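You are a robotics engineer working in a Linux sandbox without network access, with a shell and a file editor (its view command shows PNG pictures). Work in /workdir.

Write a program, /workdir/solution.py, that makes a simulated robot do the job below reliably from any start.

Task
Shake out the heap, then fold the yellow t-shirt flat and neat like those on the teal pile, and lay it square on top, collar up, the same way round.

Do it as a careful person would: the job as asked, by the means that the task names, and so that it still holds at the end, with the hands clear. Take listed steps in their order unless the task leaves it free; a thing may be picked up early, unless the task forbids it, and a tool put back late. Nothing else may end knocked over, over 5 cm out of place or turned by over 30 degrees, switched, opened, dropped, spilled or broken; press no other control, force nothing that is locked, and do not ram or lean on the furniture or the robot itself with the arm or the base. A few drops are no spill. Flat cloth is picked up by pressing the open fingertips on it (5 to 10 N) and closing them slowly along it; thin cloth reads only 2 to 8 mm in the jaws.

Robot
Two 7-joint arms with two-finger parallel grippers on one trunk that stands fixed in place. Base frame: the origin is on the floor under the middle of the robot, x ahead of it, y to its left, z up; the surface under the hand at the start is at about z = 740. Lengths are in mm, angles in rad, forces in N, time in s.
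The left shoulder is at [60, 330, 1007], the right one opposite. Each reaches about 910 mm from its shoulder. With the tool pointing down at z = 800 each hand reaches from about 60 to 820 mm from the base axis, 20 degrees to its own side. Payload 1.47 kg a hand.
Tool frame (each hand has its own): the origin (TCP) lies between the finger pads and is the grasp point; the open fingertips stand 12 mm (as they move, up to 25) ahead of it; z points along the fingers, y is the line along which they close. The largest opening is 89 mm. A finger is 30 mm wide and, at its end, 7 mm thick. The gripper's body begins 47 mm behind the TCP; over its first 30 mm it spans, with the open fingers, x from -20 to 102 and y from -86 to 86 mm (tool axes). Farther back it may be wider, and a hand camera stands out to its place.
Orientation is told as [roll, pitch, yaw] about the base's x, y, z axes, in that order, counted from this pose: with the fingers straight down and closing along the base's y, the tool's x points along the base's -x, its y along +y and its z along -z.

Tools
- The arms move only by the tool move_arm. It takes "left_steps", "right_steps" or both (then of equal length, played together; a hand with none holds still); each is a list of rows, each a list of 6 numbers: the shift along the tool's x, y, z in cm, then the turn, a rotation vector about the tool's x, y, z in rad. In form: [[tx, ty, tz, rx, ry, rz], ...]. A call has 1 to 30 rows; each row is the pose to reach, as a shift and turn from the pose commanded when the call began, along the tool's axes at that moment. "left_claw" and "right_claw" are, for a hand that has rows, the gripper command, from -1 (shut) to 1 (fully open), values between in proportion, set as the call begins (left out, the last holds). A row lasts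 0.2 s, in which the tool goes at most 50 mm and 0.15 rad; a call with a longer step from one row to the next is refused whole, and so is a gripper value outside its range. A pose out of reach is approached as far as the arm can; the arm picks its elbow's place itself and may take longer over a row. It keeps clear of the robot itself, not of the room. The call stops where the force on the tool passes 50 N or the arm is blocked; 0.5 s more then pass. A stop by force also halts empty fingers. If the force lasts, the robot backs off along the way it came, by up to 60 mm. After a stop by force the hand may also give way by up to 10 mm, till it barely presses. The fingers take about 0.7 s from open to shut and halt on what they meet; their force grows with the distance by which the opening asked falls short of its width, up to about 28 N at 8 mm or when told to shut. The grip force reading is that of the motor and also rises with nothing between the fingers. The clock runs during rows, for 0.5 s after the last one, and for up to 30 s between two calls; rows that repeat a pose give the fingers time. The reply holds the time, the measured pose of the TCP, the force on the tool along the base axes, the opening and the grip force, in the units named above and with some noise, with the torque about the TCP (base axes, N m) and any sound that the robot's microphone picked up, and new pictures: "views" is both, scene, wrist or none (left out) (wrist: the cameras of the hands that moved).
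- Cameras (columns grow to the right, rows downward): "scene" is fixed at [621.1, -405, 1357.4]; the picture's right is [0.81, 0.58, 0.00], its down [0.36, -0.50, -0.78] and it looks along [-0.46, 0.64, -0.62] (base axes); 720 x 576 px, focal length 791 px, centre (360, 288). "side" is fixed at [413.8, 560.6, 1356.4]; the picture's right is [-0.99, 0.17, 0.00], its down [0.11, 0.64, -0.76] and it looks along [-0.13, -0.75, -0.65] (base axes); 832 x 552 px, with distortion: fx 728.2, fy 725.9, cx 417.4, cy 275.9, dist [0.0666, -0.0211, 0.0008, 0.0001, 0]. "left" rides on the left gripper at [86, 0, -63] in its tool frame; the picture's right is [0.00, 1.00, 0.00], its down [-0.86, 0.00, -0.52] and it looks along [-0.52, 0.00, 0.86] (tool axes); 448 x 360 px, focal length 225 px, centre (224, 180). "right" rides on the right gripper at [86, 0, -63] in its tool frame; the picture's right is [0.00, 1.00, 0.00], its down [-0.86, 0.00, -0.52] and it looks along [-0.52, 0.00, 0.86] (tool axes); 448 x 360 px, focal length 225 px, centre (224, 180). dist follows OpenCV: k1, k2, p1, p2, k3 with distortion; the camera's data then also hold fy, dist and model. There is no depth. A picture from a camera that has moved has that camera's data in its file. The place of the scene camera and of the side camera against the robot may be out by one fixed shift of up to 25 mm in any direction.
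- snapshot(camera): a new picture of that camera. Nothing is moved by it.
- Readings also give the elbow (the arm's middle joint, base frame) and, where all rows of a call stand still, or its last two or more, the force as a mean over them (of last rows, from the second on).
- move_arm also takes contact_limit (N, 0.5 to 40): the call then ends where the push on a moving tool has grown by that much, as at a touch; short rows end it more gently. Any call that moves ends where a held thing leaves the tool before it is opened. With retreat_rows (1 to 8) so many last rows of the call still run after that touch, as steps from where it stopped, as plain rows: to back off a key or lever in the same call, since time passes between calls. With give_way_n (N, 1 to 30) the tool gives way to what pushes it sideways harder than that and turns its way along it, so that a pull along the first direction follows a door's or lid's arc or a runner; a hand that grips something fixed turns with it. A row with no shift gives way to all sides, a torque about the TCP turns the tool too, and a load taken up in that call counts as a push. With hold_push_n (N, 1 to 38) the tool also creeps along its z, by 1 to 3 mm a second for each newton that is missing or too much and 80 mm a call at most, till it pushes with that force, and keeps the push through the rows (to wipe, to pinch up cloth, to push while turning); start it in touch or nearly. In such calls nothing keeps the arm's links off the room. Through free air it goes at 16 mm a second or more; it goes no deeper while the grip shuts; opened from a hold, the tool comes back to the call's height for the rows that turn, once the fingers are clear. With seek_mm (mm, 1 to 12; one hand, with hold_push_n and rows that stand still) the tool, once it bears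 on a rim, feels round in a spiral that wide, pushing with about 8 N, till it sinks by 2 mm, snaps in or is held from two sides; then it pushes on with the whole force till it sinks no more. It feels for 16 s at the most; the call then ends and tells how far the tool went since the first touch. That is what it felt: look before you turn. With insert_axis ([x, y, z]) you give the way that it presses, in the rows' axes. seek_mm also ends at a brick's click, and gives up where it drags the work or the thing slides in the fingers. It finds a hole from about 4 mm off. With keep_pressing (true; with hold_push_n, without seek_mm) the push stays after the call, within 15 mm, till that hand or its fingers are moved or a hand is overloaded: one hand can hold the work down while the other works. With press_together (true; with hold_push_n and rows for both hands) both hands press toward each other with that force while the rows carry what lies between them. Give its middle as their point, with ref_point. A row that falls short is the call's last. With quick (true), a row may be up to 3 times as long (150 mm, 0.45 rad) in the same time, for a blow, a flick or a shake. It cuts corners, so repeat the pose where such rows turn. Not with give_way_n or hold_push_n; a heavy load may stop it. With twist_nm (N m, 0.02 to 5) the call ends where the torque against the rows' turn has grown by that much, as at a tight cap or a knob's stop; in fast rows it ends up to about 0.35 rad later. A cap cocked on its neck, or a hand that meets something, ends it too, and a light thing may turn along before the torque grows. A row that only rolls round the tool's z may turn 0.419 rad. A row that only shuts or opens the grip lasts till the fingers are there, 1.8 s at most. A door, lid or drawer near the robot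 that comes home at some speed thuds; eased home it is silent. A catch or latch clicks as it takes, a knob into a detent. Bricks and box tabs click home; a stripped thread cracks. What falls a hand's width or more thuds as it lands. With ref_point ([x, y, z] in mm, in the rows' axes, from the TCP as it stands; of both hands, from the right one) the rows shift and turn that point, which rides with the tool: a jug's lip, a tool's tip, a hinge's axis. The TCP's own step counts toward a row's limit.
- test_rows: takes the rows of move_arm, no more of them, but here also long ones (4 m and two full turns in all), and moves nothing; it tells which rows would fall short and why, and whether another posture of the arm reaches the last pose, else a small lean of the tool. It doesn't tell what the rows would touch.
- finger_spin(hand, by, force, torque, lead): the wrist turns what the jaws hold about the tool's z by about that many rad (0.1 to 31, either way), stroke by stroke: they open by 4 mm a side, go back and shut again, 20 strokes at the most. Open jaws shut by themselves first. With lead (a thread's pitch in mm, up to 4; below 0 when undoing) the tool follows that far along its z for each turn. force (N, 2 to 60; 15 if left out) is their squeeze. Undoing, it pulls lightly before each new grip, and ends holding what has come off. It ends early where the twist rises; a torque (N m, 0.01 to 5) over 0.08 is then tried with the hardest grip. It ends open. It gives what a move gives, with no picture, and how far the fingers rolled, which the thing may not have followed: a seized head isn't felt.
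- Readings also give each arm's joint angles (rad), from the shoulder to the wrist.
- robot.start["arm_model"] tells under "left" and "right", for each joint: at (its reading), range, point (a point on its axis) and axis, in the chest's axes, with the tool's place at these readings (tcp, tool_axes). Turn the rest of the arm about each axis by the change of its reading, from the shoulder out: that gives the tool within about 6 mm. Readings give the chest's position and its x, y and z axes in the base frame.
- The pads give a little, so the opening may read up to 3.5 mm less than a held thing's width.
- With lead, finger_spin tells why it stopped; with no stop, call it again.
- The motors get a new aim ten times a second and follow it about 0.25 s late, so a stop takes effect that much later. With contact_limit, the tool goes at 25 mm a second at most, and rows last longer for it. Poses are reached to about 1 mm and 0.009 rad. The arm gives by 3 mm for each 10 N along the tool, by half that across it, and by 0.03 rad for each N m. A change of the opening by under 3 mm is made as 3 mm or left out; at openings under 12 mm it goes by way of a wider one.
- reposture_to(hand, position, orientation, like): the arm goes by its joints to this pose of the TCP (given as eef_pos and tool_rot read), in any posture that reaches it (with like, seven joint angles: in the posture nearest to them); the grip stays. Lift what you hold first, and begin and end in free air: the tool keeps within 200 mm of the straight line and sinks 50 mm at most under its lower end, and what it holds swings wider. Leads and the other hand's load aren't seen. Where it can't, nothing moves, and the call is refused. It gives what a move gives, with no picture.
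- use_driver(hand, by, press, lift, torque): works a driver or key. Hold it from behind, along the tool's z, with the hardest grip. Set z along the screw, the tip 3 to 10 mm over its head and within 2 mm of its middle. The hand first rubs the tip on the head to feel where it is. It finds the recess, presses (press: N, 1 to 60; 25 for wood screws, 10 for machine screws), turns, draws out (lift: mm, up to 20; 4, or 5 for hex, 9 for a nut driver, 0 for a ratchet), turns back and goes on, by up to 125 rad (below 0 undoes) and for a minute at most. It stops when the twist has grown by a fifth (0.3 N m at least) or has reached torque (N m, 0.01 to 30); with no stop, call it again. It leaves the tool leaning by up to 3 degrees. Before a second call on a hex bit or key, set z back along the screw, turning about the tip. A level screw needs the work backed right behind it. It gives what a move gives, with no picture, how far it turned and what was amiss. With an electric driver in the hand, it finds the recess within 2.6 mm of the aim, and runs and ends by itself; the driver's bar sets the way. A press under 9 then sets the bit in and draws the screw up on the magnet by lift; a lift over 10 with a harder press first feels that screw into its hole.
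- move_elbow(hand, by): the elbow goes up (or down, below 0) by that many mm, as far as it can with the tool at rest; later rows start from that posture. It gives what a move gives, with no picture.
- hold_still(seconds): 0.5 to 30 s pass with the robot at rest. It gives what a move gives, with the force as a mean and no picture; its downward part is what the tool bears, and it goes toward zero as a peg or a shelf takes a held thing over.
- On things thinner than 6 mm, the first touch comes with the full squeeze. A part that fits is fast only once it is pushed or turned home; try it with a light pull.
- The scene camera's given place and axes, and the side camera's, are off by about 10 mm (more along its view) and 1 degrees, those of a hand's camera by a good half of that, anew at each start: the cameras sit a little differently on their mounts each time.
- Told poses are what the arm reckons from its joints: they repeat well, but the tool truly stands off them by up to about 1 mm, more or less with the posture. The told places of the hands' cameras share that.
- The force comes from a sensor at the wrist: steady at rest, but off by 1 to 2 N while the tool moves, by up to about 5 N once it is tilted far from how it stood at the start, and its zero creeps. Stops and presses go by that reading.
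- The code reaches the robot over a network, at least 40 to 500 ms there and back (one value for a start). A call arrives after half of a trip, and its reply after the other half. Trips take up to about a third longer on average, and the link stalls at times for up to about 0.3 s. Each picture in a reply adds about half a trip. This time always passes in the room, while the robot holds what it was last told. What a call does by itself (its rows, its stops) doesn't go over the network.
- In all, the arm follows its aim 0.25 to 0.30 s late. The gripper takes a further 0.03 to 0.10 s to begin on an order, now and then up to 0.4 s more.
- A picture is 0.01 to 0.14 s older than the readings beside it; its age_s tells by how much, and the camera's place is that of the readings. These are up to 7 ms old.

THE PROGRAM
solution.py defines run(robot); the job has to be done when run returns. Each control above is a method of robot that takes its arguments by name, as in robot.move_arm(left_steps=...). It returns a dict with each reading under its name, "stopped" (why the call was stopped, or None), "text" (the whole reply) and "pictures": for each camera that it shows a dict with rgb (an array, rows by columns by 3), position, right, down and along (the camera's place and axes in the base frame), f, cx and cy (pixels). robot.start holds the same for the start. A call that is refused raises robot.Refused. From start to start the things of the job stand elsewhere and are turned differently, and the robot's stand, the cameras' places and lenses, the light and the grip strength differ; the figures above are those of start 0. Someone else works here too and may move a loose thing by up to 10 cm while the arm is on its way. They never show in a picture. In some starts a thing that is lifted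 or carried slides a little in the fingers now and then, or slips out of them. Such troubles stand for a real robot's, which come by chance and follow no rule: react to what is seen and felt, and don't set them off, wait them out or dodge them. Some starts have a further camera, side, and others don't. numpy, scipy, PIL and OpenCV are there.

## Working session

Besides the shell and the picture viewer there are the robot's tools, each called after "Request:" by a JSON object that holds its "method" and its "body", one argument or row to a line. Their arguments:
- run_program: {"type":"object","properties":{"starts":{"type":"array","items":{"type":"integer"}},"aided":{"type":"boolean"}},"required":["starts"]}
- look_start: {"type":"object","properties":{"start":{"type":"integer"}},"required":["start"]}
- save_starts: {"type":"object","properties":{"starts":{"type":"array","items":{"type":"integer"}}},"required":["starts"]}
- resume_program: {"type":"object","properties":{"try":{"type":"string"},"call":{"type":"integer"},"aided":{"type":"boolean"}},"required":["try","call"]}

Start 0 reads:
time_s: 0.0
left_eef_pos: [466.7, 238.5, 1020.7]
left_tool_rot: [0.002, 0.0, -0.002]
left_wrist_force: [0.0, 0.0, 0.0]
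left_wrist_torque: [0.0, 0.0, 0.0]
left_grip_width: 88.8
left_grasp_force: 0.0
left_joint angles: [1.326, -0.387, -0.955, 2.091, -0.326, 1.297, -2.642]
left_elbow: [81.0, 419.8, 1290.0]
right_eef_pos: [430.8, -169.3, 1027.6]
right_tool_rot: [0.004, 0.003, -0.005]
right_wrist_force: [0.0, 0.0, 0.0]
right_wrist_torque: [0.0, 0.0, 0.0]
right_grip_width: 88.8
right_grasp_force: 0.0
right_joint angles: [1.438, -0.422, -0.873, 2.115, -0.325, 1.321, -2.443]
right_elbow: [87.9, -424.0, 1288.1]
chest position: [0.0, 0.0, 1007.3]
chest axes: [[1.0, 0.0004, 0.0], [-0.0004, 1.0, 0.0], [0.0, 0.0, 1.0]]
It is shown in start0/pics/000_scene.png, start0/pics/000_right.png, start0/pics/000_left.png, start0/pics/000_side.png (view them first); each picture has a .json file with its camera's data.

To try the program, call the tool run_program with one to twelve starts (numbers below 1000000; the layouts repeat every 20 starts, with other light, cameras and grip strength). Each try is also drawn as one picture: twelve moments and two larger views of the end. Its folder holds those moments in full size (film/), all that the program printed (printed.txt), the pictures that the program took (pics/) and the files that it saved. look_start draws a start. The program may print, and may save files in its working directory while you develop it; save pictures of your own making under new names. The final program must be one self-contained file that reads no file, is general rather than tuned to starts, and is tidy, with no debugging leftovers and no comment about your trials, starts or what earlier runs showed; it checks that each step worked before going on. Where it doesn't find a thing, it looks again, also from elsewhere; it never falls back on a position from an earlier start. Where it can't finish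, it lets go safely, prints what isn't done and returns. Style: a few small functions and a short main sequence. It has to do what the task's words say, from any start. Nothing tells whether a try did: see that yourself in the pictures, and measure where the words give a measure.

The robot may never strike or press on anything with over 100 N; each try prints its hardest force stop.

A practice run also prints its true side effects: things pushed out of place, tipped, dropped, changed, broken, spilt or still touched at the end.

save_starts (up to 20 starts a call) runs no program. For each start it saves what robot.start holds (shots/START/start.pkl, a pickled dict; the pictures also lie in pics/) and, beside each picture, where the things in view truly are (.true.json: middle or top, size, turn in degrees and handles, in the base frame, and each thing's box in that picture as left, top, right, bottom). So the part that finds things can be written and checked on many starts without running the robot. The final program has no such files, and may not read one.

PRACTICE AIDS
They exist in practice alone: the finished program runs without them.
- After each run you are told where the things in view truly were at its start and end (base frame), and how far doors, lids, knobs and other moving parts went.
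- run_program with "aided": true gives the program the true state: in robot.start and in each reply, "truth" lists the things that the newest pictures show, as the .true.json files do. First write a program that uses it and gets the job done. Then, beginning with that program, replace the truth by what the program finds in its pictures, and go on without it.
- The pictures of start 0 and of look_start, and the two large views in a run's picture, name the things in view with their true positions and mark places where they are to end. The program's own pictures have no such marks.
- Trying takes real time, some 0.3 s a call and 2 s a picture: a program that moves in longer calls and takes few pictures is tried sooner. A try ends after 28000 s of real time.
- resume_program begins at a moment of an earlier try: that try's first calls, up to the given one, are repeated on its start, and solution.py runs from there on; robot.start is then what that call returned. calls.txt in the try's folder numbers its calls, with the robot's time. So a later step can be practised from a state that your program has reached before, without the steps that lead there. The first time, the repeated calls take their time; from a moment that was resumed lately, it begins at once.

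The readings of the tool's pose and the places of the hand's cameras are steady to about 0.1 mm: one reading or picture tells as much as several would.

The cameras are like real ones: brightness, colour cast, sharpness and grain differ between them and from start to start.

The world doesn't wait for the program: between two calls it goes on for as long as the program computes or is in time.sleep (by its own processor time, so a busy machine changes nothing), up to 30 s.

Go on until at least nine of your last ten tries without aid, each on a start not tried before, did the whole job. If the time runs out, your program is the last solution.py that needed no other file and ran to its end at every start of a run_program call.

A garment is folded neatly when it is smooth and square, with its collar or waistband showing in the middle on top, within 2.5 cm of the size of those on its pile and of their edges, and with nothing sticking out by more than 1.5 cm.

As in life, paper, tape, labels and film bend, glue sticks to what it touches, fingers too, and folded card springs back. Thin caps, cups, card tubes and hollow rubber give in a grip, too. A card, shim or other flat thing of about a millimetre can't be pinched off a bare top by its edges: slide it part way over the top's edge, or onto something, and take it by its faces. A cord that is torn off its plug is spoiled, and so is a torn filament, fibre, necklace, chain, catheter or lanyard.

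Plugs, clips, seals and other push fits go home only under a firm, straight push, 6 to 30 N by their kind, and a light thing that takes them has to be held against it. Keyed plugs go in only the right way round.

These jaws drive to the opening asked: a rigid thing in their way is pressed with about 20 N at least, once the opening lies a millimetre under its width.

```bash
cd /workdir; ls -laR . | head -50; for f in start0/pics/*.json; do echo $f; cat $f; echo; done; nproc; free -g; python3 -V; pip list 2>/dev/null
```

```text
.:
total 16
drwxr-xr-x  4 agent agent 4096 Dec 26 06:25 .
drwxr-xr-x 22 root  root  4096 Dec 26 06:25 ..
drwxr-xr-x  2 agent agent 4096 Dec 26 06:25 pics
drwxr-xr-x  3 agent agent 4096 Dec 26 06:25 start0

./pics:
total 8
drwxr-xr-x 2 agent agent 4096 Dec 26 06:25 .
drwxr-xr-x 4 agent agent 4096 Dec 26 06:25 ..

./start0:
total 12
drwxr-xr-x 3 agent agent 4096 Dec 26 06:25 .
drwxr-xr-x 4 agent agent 4096 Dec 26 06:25 ..
drwxr-xr-x 2 agent agent 4096 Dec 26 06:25 pics

./start0/pics:
total 1596
drwxr-xr-x 2 agent agent   4096 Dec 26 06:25 .
drwxr-xr-x 3 agent agent   4096 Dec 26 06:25 ..
-rw-r--r-- 1 agent agent    188 Jan  1  1970 000_left.json
-rw-r--r-- 1 agent agent 224029 Jan  1  1970 000_left.png
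-rw-r--r-- 1 agent agent    194 Jan  1  1970 000_right.json
-rw-r--r-- 1 agent agent 193696 Jan  1  1970 000_right.png
-rw-r--r-- 1 agent agent    195 Jan  1  1970 000_scene.json
-rw-r--r-- 1 agent agent 644494 Jan  1  1970 000_scene.png
-rw-r--r-- 1 agent agent    273 Jan  1  1970 000_side.json
-rw-r--r-- 1 agent agent 538443 Jan  1  1970 000_side.png
start0/pics/000_left.json
{"position": [380.8, 237.6, 1083.4], "right": [0.0017, 1.0, 0.0012], "down": [0.856, -0.0021, 0.5169], "along": [0.5169, 0.0, -0.856], "f": 225.3, "cx": 224.0, "cy": 180.0, "age_s": 0.043}
start0/pics/000_right.json
{"position": [344.5, -169.9, 1091.4], "right": [0.0052, 1.0, 0.0032], "down": [0.8576, -0.0061, 0.5143], "along": [0.5143, 0.0001, -0.8576], "f": 225.3, "cx": 224.0, "cy": 180.0, "age_s": 0.025}
start0/pics/000_scene.json
{"position": [621.1, -405.0, 1357.4], "right": [0.8134, 0.5818, 0.0], "down": [0.361, -0.5047, -0.7842], "along": [-0.4562, 0.6379, -0.6205], "f": 791.3, "cx": 360.0, "cy": 288.0, "age_s": 0.035}
start0/pics/000_side.json
{"position": [413.8, 560.6, 1356.4], "right": [-0.9862, 0.1656, 0.0], "down": [0.107, 0.6369, -0.7635], "along": [-0.1265, -0.7529, -0.6458], "f": 728.2, "cx": 417.4, "cy": 275.9, "fy": 725.9, "dist": [0.0666, -0.0211, 0.0008, 0.0001, 0], "model": "radial", "age_s": 0.037}
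2
               total        used        free      shared  buff/cache   available
Mem:               3           0           3           0           0           3
Swap:              0           0           0
Python 3.13.15
```

View /workdir/start0/pics/000_scene.png

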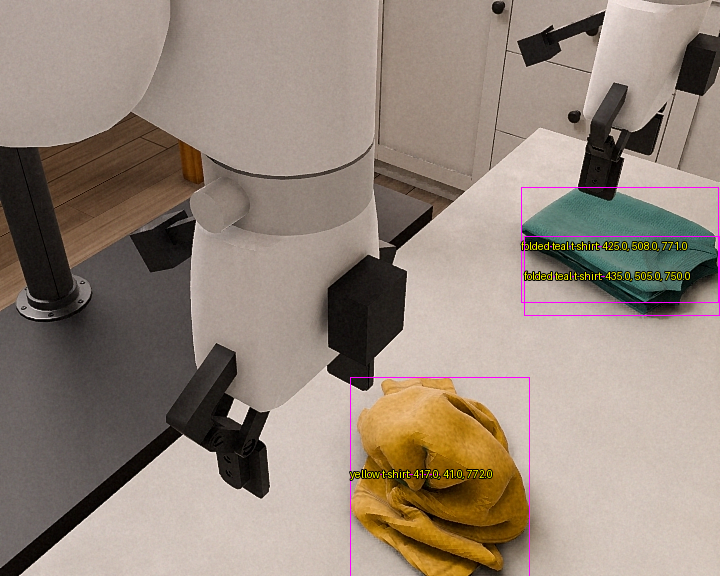

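View /workdir/start0/pics/000_side.png

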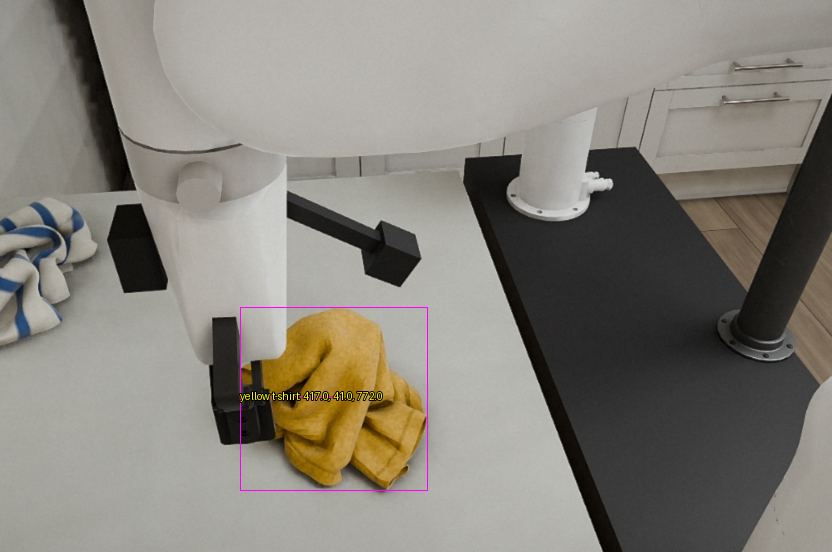

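View /workdir/start0/pics/000_left.png

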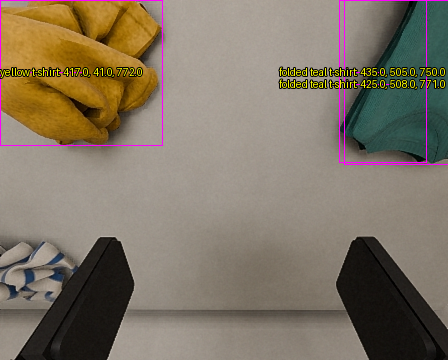

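View /workdir/start0/pics/000_right.png

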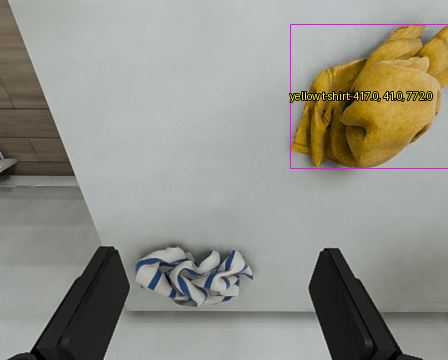

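Request:
{"method": "save_starts", "body": {
  "starts": [0,1,2,3,4,5,6,7,8,9,10,11,12,13,14,15,16,17,18,19]
}}

```text
shots/0: start.pkl, pics/000_scene.true.json, pics/000_right.true.json, pics/000_left.true.json, pics/000_side.true.json
shots/1: start.pkl, pics/000_scene.true.json, pics/000_right.true.json, pics/000_left.true.json, pics/000_side.true.json
shots/2: start.pkl, pics/000_scene.true.json, pics/000_right.true.json, pics/000_left.true.json, pics/000_side.true.json
shots/3: start.pkl, pics/000_scene.true.json, pics/000_right.true.json, pics/000_left.true.json, pics/000_side.true.json
shots/4: start.pkl, pics/000_scene.true.json, pics/000_right.true.json, pics/000_left.true.json, pics/000_side.true.json
shots/5: start.pkl, pics/000_scene.true.json, pics/000_right.true.json, pics/000_left.true.json, pics/000_side.true.json
shots/6: start.pkl, pics/000_scene.true.json, pics/000_right.true.json, pics/000_left.true.json, pics/000_side.true.json
shots/7: start.pkl, pics/000_scene.true.json, pics/000_right.true.json, pics/000_left.true.json, pics/000_side.true.json
shots/8: start.pkl, pics/000_scene.true.json, pics/000_right.true.json, pics/000_left.true.json, pics/000_side.true.json
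shots/9: start.pkl, pics/000_scene.true.json, pics/000_right.true.json, pics/000_left.true.json, pics/000_side.true.json
shots/10: start.pkl, pics/000_scene.true.json, pics/000_right.true.json, pics/000_left.true.json, pics/000_side.true.json
shots/11: start.pkl, pics/000_scene.true.json, pics/000_right.true.json, pics/000_left.true.json, pics/000_side.true.json
shots/12: start.pkl, pics/000_scene.true.json, pics/000_right.true.json, pics/000_left.true.json, pics/000_side.true.json
shots/13: start.pkl, pics/000_scene.true.json, pics/000_right.true.json, pics/000_left.true.json, pics/000_side.true.json
shots/14: start.pkl, pics/000_scene.true.json, pics/000_right.true.json, pics/000_left.true.json, pics/000_side.true.json
shots/15: start.pkl, pics/000_scene.true.json, pics/000_right.true.json, pics/000_left.true.json, pics/000_side.true.json
shots/16: start.pkl, pics/000_scene.true.json, pics/000_right.true.json, pics/000_left.true.json, pics/000_side.true.json
shots/17: start.pkl, pics/000_scene.true.json, pics/000_right.true.json, pics/000_left.true.json, pics/000_side.true.json
shots/18: start.pkl, pics/000_scene.true.json, pics/000_right.true.json, pics/000_left.true.json, pics/000_side.true.json
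shots/19: start.pkl, pics/000_scene.true.json, pics/000_right.true.json, pics/000_left.true.json, pics/000_side.true.json
```

```bash
cd /workdir; cat shots/0/pics/000_scene.true.json; echo; cat shots/0/pics/000_right.true.json; echo; python3 -c "
import pickle
s=pickle.load(open('shots/0/start.pkl','rb'))
for k,v in s.items():
    if k=='pictures':
        for c,p in v.items(): print(c,{a:(b.shape if a=='rgb' else b) for a,b in p.items()})
    else: print(k,':',v)
"
```

```text
{"time_s": 0.0, "things": [{"name": "yellow t-shirt", "centre": [417.0, 41.0, 772.0], "corners": [[318.0, 85.0, 742.0], [488.0, -58.0, 744.0], [518.0, -10.0, 744.0], [369.0, 158.0, 748.0]], "top_z": 851.0, "own_corners": [[496.0, 46.0, 741.0], [424.0, 37.0, 741.0], [368.0, 139.0, 741.0], [472.0, -36.0, 741.0]], "lies_open": 0.2, "neck": [333.0, 63.0, 745.0], "box": [350, 377, 529, 576]}, {"name": "folded teal t-shirt", "centre": [425.0, 508.0, 771.0], "size": [189.0, 229.0, 21.0], "yaw": -100.0, "tilt": 0, "foot_top_z": [761.0, 782.0], "box": [521, 187, 718, 302]}, {"name": "folded teal t-shirt", "centre": [435.0, 505.0, 750.0], "size": [189.0, 229.0, 21.0], "yaw": -103.0, "tilt": 0, "foot_top_z": [738.0, 762.0], "box": [524, 236, 719, 315]}]}
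{"time_s": 0.0, "things": [{"name": "yellow t-shirt", "centre": [417.0, 41.0, 772.0], "corners": [[318.0, 85.0, 742.0], [488.0, -58.0, 744.0], [518.0, -10.0, 744.0], [369.0, 158.0, 748.0]], "top_z": 851.0, "own_corners": [[496.0, 46.0, 741.0], [424.0, 37.0, 741.0], [368.0, 139.0, 741.0], [472.0, -36.0, 741.0]], "lies_open": 0.2, "neck": [333.0, 63.0, 745.0], "box": [290, 24, 448, 168]}, {"name": "folded teal t-shirt", "centre": [425.0, 508.0, 771.0], "size": [189.0, 229.0, 21.0], "yaw": -100.0, "tilt": 0, "foot_top_z": [761.0, 782.0]}, {"name": "folded teal t-shirt", "centre": [435.0, 505.0, 750.0], "size": [189.0, 229.0, 21.0], "yaw": -103.0, "tilt": 0, "foot_top_z": [738.0, 762.0]}]}
stopped : None
text : time_s: 0.0
left_eef_pos: [466.7, 238.5, 1020.7]
left_tool_rot: [0.002, 0.0, -0.002]
left_wrist_force: [0.0, 0.0, 0.0]
left_wrist_torque: [0.0, 0.0, 0.0]
left_grip_width: 88.8
left_grasp_force: 0.0
left_joint angles: [1.326, -0.387, -0.955, 2.091, -0.326, 1.297, -2.642]
left_elbow: [81.0, 419.8, 1290.0]
right_eef_pos: [430.8, -169.3, 1027.6]
right_tool_rot: [0.004, 0.003, -0.005]
right_wrist_force: [0.0, 0.0, 0.0]
right_wrist_torque: [0.0, 0.0, 0.0]
right_grip_width: 88.8
right_grasp_force: 0.0
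right_joint angles: [1.438, -0.422, -0.873, 2.115, -0.325, 1.321, -2.443]
right_elbow: [87.9, -424.0, 1288.1]
chest position: [0.0, 0.0, 1007.3]
chest axes: [[1.0, 0.0004, 0.0], [-0.0004, 1.0, 0.0], [0.0, 0.0, 1.0]]
time_s : 0.0
left_eef_pos : [466.7, 238.5, 1020.7]
left_tool_rot : [0.002, 0.0, -0.002]
left_wrist_force : [0.0, 0.0, 0.0]
left_wrist_torque : [0.0, 0.0, 0.0]
left_grip_width : 88.8
left_grasp_force : 0.0
left_joint angles : [1.326, -0.387, -0.955, 2.091, -0.326, 1.297, -2.642]
left_elbow : [81.0, 419.8, 1290.0]
right_eef_pos : [430.8, -169.3, 1027.6]
right_tool_rot : [0.004, 0.003, -0.005]
right_wrist_force : [0.0, 0.0, 0.0]
right_wrist_torque : [0.0, 0.0, 0.0]
right_grip_width : 88.8
right_grasp_force : 0.0
right_joint angles : [1.438, -0.422, -0.873, 2.115, -0.325, 1.321, -2.443]
right_elbow : [87.9, -424.0, 1288.1]
chest position : [0.0, 0.0, 1007.3]
chest axes : [[1.0, 0.0004, 0.0], [-0.0004, 1.0, 0.0], [0.0, 0.0, 1.0]]
scene {'position': array([ 621.1, -405. , 1357.4]), 'right': array([0.8134, 0.5818, 0.    ]), 'down': array([ 0.361 , -0.5047, -0.7842]), 'along': array([-0.4562,  0.6379, -0.6205]), 'f': 791.3, 'cx': 360.0, 'cy': 288.0, 'age_s': 0.035, 'rgb': (576, 720, 3)}
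right {'position': array([ 344.5, -169.9, 1091.4]), 'right': array([0.0052, 1.    , 0.0032]), 'down': array([ 0.8576, -0.0061,  0.5143]), 'along': array([ 5.143e-01,  1.000e-04, -8.576e-01]), 'f': 225.3, 'cx': 224.0, 'cy': 180.0, 'age_s': 0.025, 'rgb': (360, 448, 3)}
left {'position': array([ 380.8,  237.6, 1083.4]), 'right': array([0.0017, 1.    , 0.0012]), 'down': array([ 0.856 , -0.0021,  0.5169]), 'along': array([ 0.5169,  0.    , -0.856 ]), 'f': 225.3, 'cx': 224.0, 'cy': 180.0, 'age_s': 0.043, 'rgb': (360, 448, 3)}
side {'position': array([ 413.8,  560.6, 1356.4]), 'right': array([-0.9862,  0.1656,  0.    ]), 'down': array([ 0.107 ,  0.6369, -0.7635]), 'along': array([-0.1265, -0.7529, -0.6458]), 'f': 728.2, 'cx': 417.4, 'cy': 275.9, 'fy': 725.9, 'dist': array([ 0.0666, -0.0211,  0.0008,  0.0001,  0.    ]), 'model': 'radial', 'age_s': 0.037, 'rgb': (552, 832, 3)}
arm_model : {'left': {'at': [1.32628, -0.38676, -0.95417, 2.09125, -0.32673, 1.29695, -2.6426], 'range': [[-3.05433, 3.05433], [-2.02458, 2.05949], [-3.05433, 3.05433], [-0.05236, 3.15905], [-3.05433, 3.05433], [-1.65806, 3.10669], [-3.05433, 3.05433]], 'point': [[60.0, 330.0, 0.0], [60.0, 330.0, 0.0], [33.2, 437.3, 271.3], [81.6, 420.3, 282.8], [400.3, 274.4, 260.6], [400.3, 274.4, 260.6], [466.9, 238.1, 163.5]], 'axis': [[0.0, 0.0, -1.0], [0.9703, 0.242, 0.0], [0.0913, -0.366, -0.9261], [0.3783, 0.873, -0.3078], [-0.8446, 0.4616, 0.2712], [0.4799, 0.8774, 0.0013], [0.0, -0.0015, 1.0]], 'slides': [False, False, False, False, False, False, False], 'tcp': [466.9, 238.3, 13.7], 'tool_axes': [[-1.0, 0.0016, 0.0001], [0.0016, 1.0, 0.0015], [0.0, 0.0015, -1.0]]}, 'right': {'at': [1.43867, -0.42167, -0.87354, 2.11516, -0.32515, 1.32069, -2.44276], 'range': [[-3.05433, 3.05433], [-2.02458, 2.05949], [-3.05433, 3.05433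], [-0.05236, 3.15905], [-3.05433, 3.05433], [-1.65806, 3.10669], [-3.05433, 3.05433]], 'point': [[60.0, -330.0, 0.0], [60.0, -330.0, 0.0], [44.2, -448.9, 267.3], [88.1, -423.7, 281.1], [373.0, -218.8, 267.4], [373.0, -218.8, 267.4], [431.1, -169.9, 170.3]], 'axis': [[0.0, 0.0, 1.0], [-0.9913, 0.1318, 0.0], [-0.0539, -0.4057, 0.9124], [-0.5444, 0.778, 0.3138], [0.7441, 0.6205, -0.2476], [-0.6396, 0.7687, 0.0044], [-0.0029, 0.0033, -1.0]], 'slides': [False, False, False, False, False, False, False], 'tcp': [430.7, -169.4, 20.6], 'tool_axes': [[-1.0, 0.0048, 0.003], [0.0048, 1.0, 0.0033], [-0.0029, 0.0033, -1.0]]}}
```

```bash
cd /workdir; mkdir -p dev view; cat > dev/mont.py <<'E'
import cv2, numpy as np, sys
def mont(ims, cols, w=None, labels=None):
    ims=[cv2.imread(i) if isinstance(i,str) else i for i in ims]
    if w is None: w=max(i.shape[1] for i in ims)
    ims=[cv2.resize(i,(w,int(round(i.shape[0]*w/i.shape[1]))),interpolation=cv2.INTER_AREA if w<i.shape[1] else cv2.INTER_CUBIC) for i in ims]
    h=max(i.shape[0] for i in ims)
    rows=(len(ims)+cols-1)//cols
    out=np.zeros((rows*h,cols*w,3),np.uint8)
    for k,i in enumerate(ims):
        if i.ndim==2: i=cv2.cvtColor(i,cv2.COLOR_GRAY2BGR)
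        i=np.ascontiguousarray(i)
        if labels: cv2.putText(i,str(labels[k]),(3,16),0,0.5,(0,0,255),1,cv2.LINE_AA)
        out[k//cols*h:k//cols*h+i.shape[0],k%cols*w:(k%cols+1)*w]=i
    return out
if __name__=='__main__':
    import os
    out,cols,w=sys.argv[1],int(sys.argv[2]),int(sys.argv[3])
    fs=sys.argv[4:]
    cv2.imwrite(out,mont(fs,cols,w,[os.path.basename(f)[:-4] for f in fs]))
E
python3 -c "
import sys; sys.path.insert(0,'dev')
from mont import *
for c in ['scene','side','left','right']:
    cv2.imwrite(f'view/all_{c}.jpg',mont([f'shots/{i}/pics/000_{c}.png' for i in range(20)],5,380,list(range(20))))
import json
for i in range(20):
    d={}
    for c in ['scene','side','left','right']:
        j=json.load(open(f'shots/{i}/pics/000_{c}.true.json'))
        for t in (j if isinstance(j,list) else j.get('things',j)):
            d[json.dumps({k:v for k,v in t.items() if k!='box'})]=1
    print(i); 
    for k in d: print('   ',k)
"
```

```text
0
    {"name": "yellow t-shirt", "centre": [417.0, 41.0, 772.0], "corners": [[318.0, 85.0, 742.0], [488.0, -58.0, 744.0], [518.0, -10.0, 744.0], [369.0, 158.0, 748.0]], "top_z": 851.0, "own_corners": [[496.0, 46.0, 741.0], [424.0, 37.0, 741.0], [368.0, 139.0, 741.0], [472.0, -36.0, 741.0]], "lies_open": 0.2, "neck": [333.0, 63.0, 745.0]}
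    {"name": "folded teal t-shirt", "centre": [425.0, 508.0, 771.0], "size": [189.0, 229.0, 21.0], "yaw": -100.0, "tilt": 0, "foot_top_z": [761.0, 782.0]}
    {"name": "folded teal t-shirt", "centre": [435.0, 505.0, 750.0], "size": [189.0, 229.0, 21.0], "yaw": -103.0, "tilt": 0, "foot_top_z": [738.0, 762.0]}
1
    {"name": "yellow t-shirt", "centre": [417.0, 41.0, 772.0], "corners": [[318.0, 85.0, 742.0], [488.0, -58.0, 744.0], [518.0, -10.0, 744.0], [369.0, 158.0, 748.0]], "top_z": 851.0, "own_corners": [[496.0, 46.0, 741.0], [424.0, 37.0, 741.0], [368.0, 139.0, 741.0], [472.0, -36.0, 741.0]], "lies_open": 0.2, "neck": [333.0, 63.0, 745.0]}
    {"name": "folded teal t-shirt", "centre": [416.0, 542.0, 771.0], "size": [189.0, 229.0, 21.0], "yaw": -96.0, "tilt": 0, "foot_top_z": [761.0, 782.0]}
2
    {"name": "yellow t-shirt", "centre": [417.0, 41.0, 772.0], "corners": [[318.0, 85.0, 742.0], [488.0, -58.0, 744.0], [518.0, -10.0, 744.0], [369.0, 158.0, 748.0]], "top_z": 851.0, "own_corners": [[496.0, 46.0, 741.0], [424.0, 37.0, 741.0], [368.0, 139.0, 741.0], [472.0, -36.0, 741.0]], "lies_open": 0.2, "neck": [333.0, 63.0, 745.0]}
    {"name": "folded teal t-shirt", "centre": [380.0, 544.0, 771.0], "size": [189.0, 229.0, 21.0], "yaw": -105.0, "tilt": 0, "foot_top_z": [761.0, 782.0]}
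    {"name": "folded teal t-shirt", "centre": [389.0, 544.0, 750.0], "size": [189.0, 229.0, 21.0], "yaw": -107.0, "tilt": 0, "foot_top_z": [738.0, 762.0]}
3
    {"name": "yellow t-shirt", "centre": [423.0, 59.0, 772.0], "corners": [[322.0, 110.0, 744.0], [471.0, -58.0, 748.0], [521.0, 15.0, 742.0], [352.0, 159.0, 744.0]], "top_z": 851.0, "own_corners": [[344.0, 55.0, 741.0], [416.0, 64.0, 741.0], [472.0, -39.0, 741.0], [368.0, 136.0, 741.0]], "lies_open": 0.2, "neck": [507.0, 37.0, 745.0]}
4
    {"name": "yellow t-shirt", "centre": [423.0, 59.0, 772.0], "corners": [[322.0, 110.0, 744.0], [471.0, -58.0, 748.0], [521.0, 15.0, 742.0], [352.0, 159.0, 744.0]], "top_z": 851.0, "own_corners": [[344.0, 55.0, 741.0], [416.0, 64.0, 741.0], [472.0, -39.0, 741.0], [368.0, 136.0, 741.0]], "lies_open": 0.2, "neck": [507.0, 37.0, 745.0]}
5
    {"name": "yellow t-shirt", "centre": [423.0, 59.0, 772.0], "corners": [[322.0, 110.0, 744.0], [471.0, -58.0, 748.0], [521.0, 15.0, 742.0], [352.0, 159.0, 744.0]], "top_z": 851.0, "own_corners": [[344.0, 55.0, 741.0], [416.0, 64.0, 741.0], [472.0, -39.0, 741.0], [368.0, 136.0, 741.0]], "lies_open": 0.2, "neck": [507.0, 37.0, 745.0]}
    {"name": "folded teal t-shirt", "centre": [380.0, 536.0, 771.0], "size": [189.0, 229.0, 21.0], "yaw": -98.0, "tilt": 0, "foot_top_z": [761.0, 782.0]}
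6
    {"name": "yellow t-shirt", "centre": [423.0, 59.0, 772.0], "corners": [[322.0, 111.0, 744.0], [471.0, -58.0, 748.0], [521.0, 15.0, 742.0], [352.0, 159.0, 744.0]], "top_z": 851.0, "own_corners": [[344.0, 55.0, 741.0], [416.0, 64.0, 741.0], [472.0, -39.0, 741.0], [368.0, 136.0, 741.0]], "lies_open": 0.2, "neck": [507.0, 37.0, 745.0]}
    {"name": "folded teal t-shirt", "centre": [432.0, 484.0, 771.0], "size": [189.0, 229.0, 21.0], "yaw": -72.0, "tilt": 0, "foot_top_z": [761.0, 782.0]}
    {"name": "folded teal t-shirt", "centre": [441.0, 495.0, 750.0], "size": [189.0, 229.0, 21.0], "yaw": -74.0, "tilt": 0, "foot_top_z": [738.0, 762.0]}
    {"name": "tea towel", "centre": [806.0, -232.0, 763.0], "corners": [[750.0, -351.0, 761.0], [869.0, -372.0, 741.0], [920.0, -185.0, 753.0], [766.0, -112.0, 756.0]], "top_z": 816.0, "own_corners": [[816.0, -93.0, 741.0], [737.0, -239.0, 741.0], [878.0, -339.0, 741.0], [884.0, -200.0, 752.0]], "lies_open": 0.23}
7
    {"name": "yellow t-shirt", "centre": [423.0, 59.0, 772.0], "corners": [[322.0, 111.0, 744.0], [471.0, -58.0, 748.0], [521.0, 15.0, 742.0], [352.0, 159.0, 744.0]], "top_z": 851.0, "own_corners": [[344.0, 55.0, 741.0], [416.0, 64.0, 741.0], [472.0, -39.0, 741.0], [368.0, 136.0, 741.0]], "lies_open": 0.2, "neck": [507.0, 37.0, 745.0]}
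    {"name": "folded teal t-shirt", "centre": [401.0, 538.0, 771.0], "size": [189.0, 229.0, 21.0], "yaw": -81.0, "tilt": 0, "foot_top_z": [761.0, 782.0]}
    {"name": "folded teal t-shirt", "centre": [412.0, 549.0, 750.0], "size": [189.0, 229.0, 21.0], "yaw": -84.0, "tilt": 0, "foot_top_z": [738.0, 762.0]}
8
    {"name": "yellow t-shirt", "centre": [417.0, 41.0, 772.0], "corners": [[318.0, 85.0, 742.0], [488.0, -58.0, 744.0], [518.0, -10.0, 744.0], [369.0, 158.0, 748.0]], "top_z": 851.0, "own_corners": [[496.0, 46.0, 741.0], [424.0, 37.0, 741.0], [368.0, 139.0, 741.0], [472.0, -36.0, 741.0]], "lies_open": 0.2, "neck": [333.0, 63.0, 745.0]}
    {"name": "folded teal t-shirt", "centre": [437.0, 517.0, 771.0], "size": [189.0, 229.0, 21.0], "yaw": -70.0, "tilt": 0, "foot_top_z": [761.0, 782.0]}
9
    {"name": "yellow t-shirt", "centre": [417.0, 41.0, 772.0], "corners": [[318.0, 85.0, 742.0], [488.0, -58.0, 744.0], [518.0, -10.0, 744.0], [369.0, 158.0, 748.0]], "top_z": 851.0, "own_corners": [[496.0, 46.0, 741.0], [424.0, 37.0, 741.0], [368.0, 139.0, 741.0], [472.0, -36.0, 741.0]], "lies_open": 0.2, "neck": [333.0, 63.0, 745.0]}
10
    {"name": "yellow t-shirt", "centre": [417.0, 41.0, 772.0], "corners": [[318.0, 85.0, 742.0], [488.0, -58.0, 744.0], [518.0, -10.0, 744.0], [369.0, 158.0, 748.0]], "top_z": 851.0, "own_corners": [[496.0, 46.0, 741.0], [424.0, 37.0, 741.0], [368.0, 139.0, 741.0], [472.0, -36.0, 741.0]], "lies_open": 0.2, "neck": [333.0, 63.0, 745.0]}
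    {"name": "folded teal t-shirt", "centre": [427.0, 480.0, 771.0], "size": [189.0, 229.0, 21.0], "yaw": -108.0, "tilt": 0, "foot_top_z": [761.0, 782.0]}
    {"name": "folded teal t-shirt", "centre": [436.0, 482.0, 750.0], "size": [189.0, 229.0, 21.0], "yaw": -111.0, "tilt": 0, "foot_top_z": [738.0, 762.0]}
11
    {"name": "yellow t-shirt", "centre": [417.0, 41.0, 772.0], "corners": [[319.0, 85.0, 742.0], [488.0, -59.0, 744.0], [518.0, -10.0, 744.0], [369.0, 158.0, 748.0]], "top_z": 851.0, "own_corners": [[496.0, 45.0, 741.0], [424.0, 36.0, 741.0], [368.0, 139.0, 741.0], [472.0, -36.0, 741.0]], "lies_open": 0.2, "neck": [333.0, 63.0, 745.0]}
    {"name": "folded teal t-shirt", "centre": [438.0, 480.0, 771.0], "size": [189.0, 229.0, 21.0], "yaw": -87.0, "tilt": 0, "foot_top_z": [761.0, 782.0]}
    {"name": "folded teal t-shirt", "centre": [449.0, 486.0, 750.0], "size": [189.0, 229.0, 21.0], "yaw": -90.0, "tilt": 0, "foot_top_z": [738.0, 762.0]}
12
    {"name": "yellow t-shirt", "centre": [417.0, 41.0, 772.0], "corners": [[319.0, 85.0, 742.0], [488.0, -59.0, 744.0], [518.0, -10.0, 744.0], [369.0, 158.0, 748.0]], "top_z": 851.0, "own_corners": [[496.0, 45.0, 741.0], [424.0, 36.0, 741.0], [368.0, 139.0, 741.0], [472.0, -36.0, 741.0]], "lies_open": 0.2, "neck": [333.0, 63.0, 745.0]}
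    {"name": "folded teal t-shirt", "centre": [423.0, 522.0, 771.0], "size": [189.0, 229.0, 21.0], "yaw": -91.0, "tilt": 0, "foot_top_z": [761.0, 782.0]}
    {"name": "folded teal t-shirt", "centre": [433.0, 524.0, 750.0], "size": [189.0, 229.0, 21.0], "yaw": -94.0, "tilt": 0, "foot_top_z": [738.0, 762.0]}
13
    {"name": "yellow t-shirt", "centre": [423.0, 59.0, 772.0], "corners": [[322.0, 111.0, 744.0], [471.0, -58.0, 748.0], [521.0, 15.0, 742.0], [352.0, 159.0, 744.0]], "top_z": 851.0, "own_corners": [[344.0, 55.0, 741.0], [416.0, 64.0, 741.0], [472.0, -39.0, 741.0], [368.0, 136.0, 741.0]], "lies_open": 0.2, "neck": [507.0, 37.0, 745.0]}
    {"name": "folded teal t-shirt", "centre": [430.0, 481.0, 771.0], "size": [189.0, 229.0, 21.0], "yaw": -70.0, "tilt": 0, "foot_top_z": [761.0, 782.0]}
    {"name": "folded teal t-shirt", "centre": [438.0, 490.0, 750.0], "size": [189.0, 229.0, 21.0], "yaw": -72.0, "tilt": 0, "foot_top_z": [738.0, 762.0]}
14
    {"name": "yellow t-shirt", "centre": [417.0, 41.0, 772.0], "corners": [[319.0, 85.0, 742.0], [488.0, -59.0, 744.0], [518.0, -10.0, 744.0], [369.0, 158.0, 748.0]], "top_z": 851.0, "own_corners": [[496.0, 45.0, 741.0], [424.0, 36.0, 741.0], [368.0, 139.0, 741.0], [472.0, -36.0, 741.0]], "lies_open": 0.2, "neck": [333.0, 63.0, 745.0]}
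15
    {"name": "yellow t-shirt", "centre": [417.0, 41.0, 772.0], "corners": [[319.0, 85.0, 742.0], [488.0, -59.0, 744.0], [518.0, -10.0, 744.0], [369.0, 158.0, 748.0]], "top_z": 851.0, "own_corners": [[496.0, 45.0, 741.0], [424.0, 36.0, 741.0], [368.0, 139.0, 741.0], [472.0, -36.0, 741.0]], "lies_open": 0.2, "neck": [333.0, 63.0, 745.0]}
16
    {"name": "yellow t-shirt", "centre": [423.0, 59.0, 772.0], "corners": [[322.0, 110.0, 744.0], [471.0, -58.0, 748.0], [521.0, 15.0, 742.0], [352.0, 159.0, 744.0]], "top_z": 851.0, "own_corners": [[344.0, 55.0, 741.0], [416.0, 64.0, 741.0], [472.0, -39.0, 741.0], [368.0, 136.0, 741.0]], "lies_open": 0.2, "neck": [507.0, 37.0, 745.0]}
    {"name": "folded teal t-shirt", "centre": [420.0, 537.0, 771.0], "size": [189.0, 229.0, 21.0], "yaw": -87.0, "tilt": 0, "foot_top_z": [761.0, 782.0]}
    {"name": "folded teal t-shirt", "centre": [432.0, 543.0, 750.0], "size": [189.0, 229.0, 21.0], "yaw": -90.0, "tilt": 0, "foot_top_z": [738.0, 762.0]}
17
    {"name": "yellow t-shirt", "centre": [423.0, 59.0, 772.0], "corners": [[322.0, 110.0, 744.0], [471.0, -58.0, 748.0], [521.0, 15.0, 742.0], [352.0, 159.0, 744.0]], "top_z": 851.0, "own_corners": [[344.0, 55.0, 741.0], [416.0, 64.0, 741.0], [472.0, -39.0, 741.0], [368.0, 136.0, 741.0]], "lies_open": 0.2, "neck": [507.0, 37.0, 745.0]}
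    {"name": "folded teal t-shirt", "centre": [422.0, 544.0, 771.0], "size": [189.0, 229.0, 21.0], "yaw": -105.0, "tilt": 0, "foot_top_z": [761.0, 782.0]}
    {"name": "folded teal t-shirt", "centre": [432.0, 544.0, 750.0], "size": [189.0, 229.0, 21.0], "yaw": -108.0, "tilt": 0, "foot_top_z": [738.0, 762.0]}
18
    {"name": "yellow t-shirt", "centre": [423.0, 59.0, 772.0], "corners": [[322.0, 110.0, 744.0], [471.0, -58.0, 748.0], [521.0, 15.0, 742.0], [352.0, 159.0, 744.0]], "top_z": 851.0, "own_corners": [[344.0, 55.0, 741.0], [416.0, 64.0, 741.0], [472.0, -39.0, 741.0], [368.0, 136.0, 741.0]], "lies_open": 0.2, "neck": [507.0, 37.0, 745.0]}
    {"name": "folded teal t-shirt", "centre": [431.0, 557.0, 771.0], "size": [189.0, 229.0, 21.0], "yaw": -97.0, "tilt": 0, "foot_top_z": [761.0, 782.0]}
    {"name": "folded teal t-shirt", "centre": [441.0, 553.0, 750.0], "size": [189.0, 229.0, 21.0], "yaw": -100.0, "tilt": 0, "foot_top_z": [738.0, 762.0]}
19
    {"name": "yellow t-shirt", "centre": [417.0, 41.0, 772.0], "corners": [[319.0, 85.0, 742.0], [488.0, -59.0, 744.0], [518.0, -10.0, 744.0], [369.0, 158.0, 748.0]], "top_z": 851.0, "own_corners": [[496.0, 45.0, 741.0], [424.0, 36.0, 741.0], [368.0, 139.0, 741.0], [472.0, -36.0, 741.0]], "lies_open": 0.2, "neck": [333.0, 63.0, 745.0]}
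    {"name": "folded teal t-shirt", "centre": [436.0, 479.0, 771.0], "size": [189.0, 229.0, 21.0], "yaw": -70.0, "tilt": 0, "foot_top_z": [761.0, 782.0]}
    {"name": "folded teal t-shirt", "centre": [445.0, 488.0, 750.0], "size": [189.0, 229.0, 21.0], "yaw": -72.0, "tilt": 0, "foot_top_z": [738.0, 762.0]}
```

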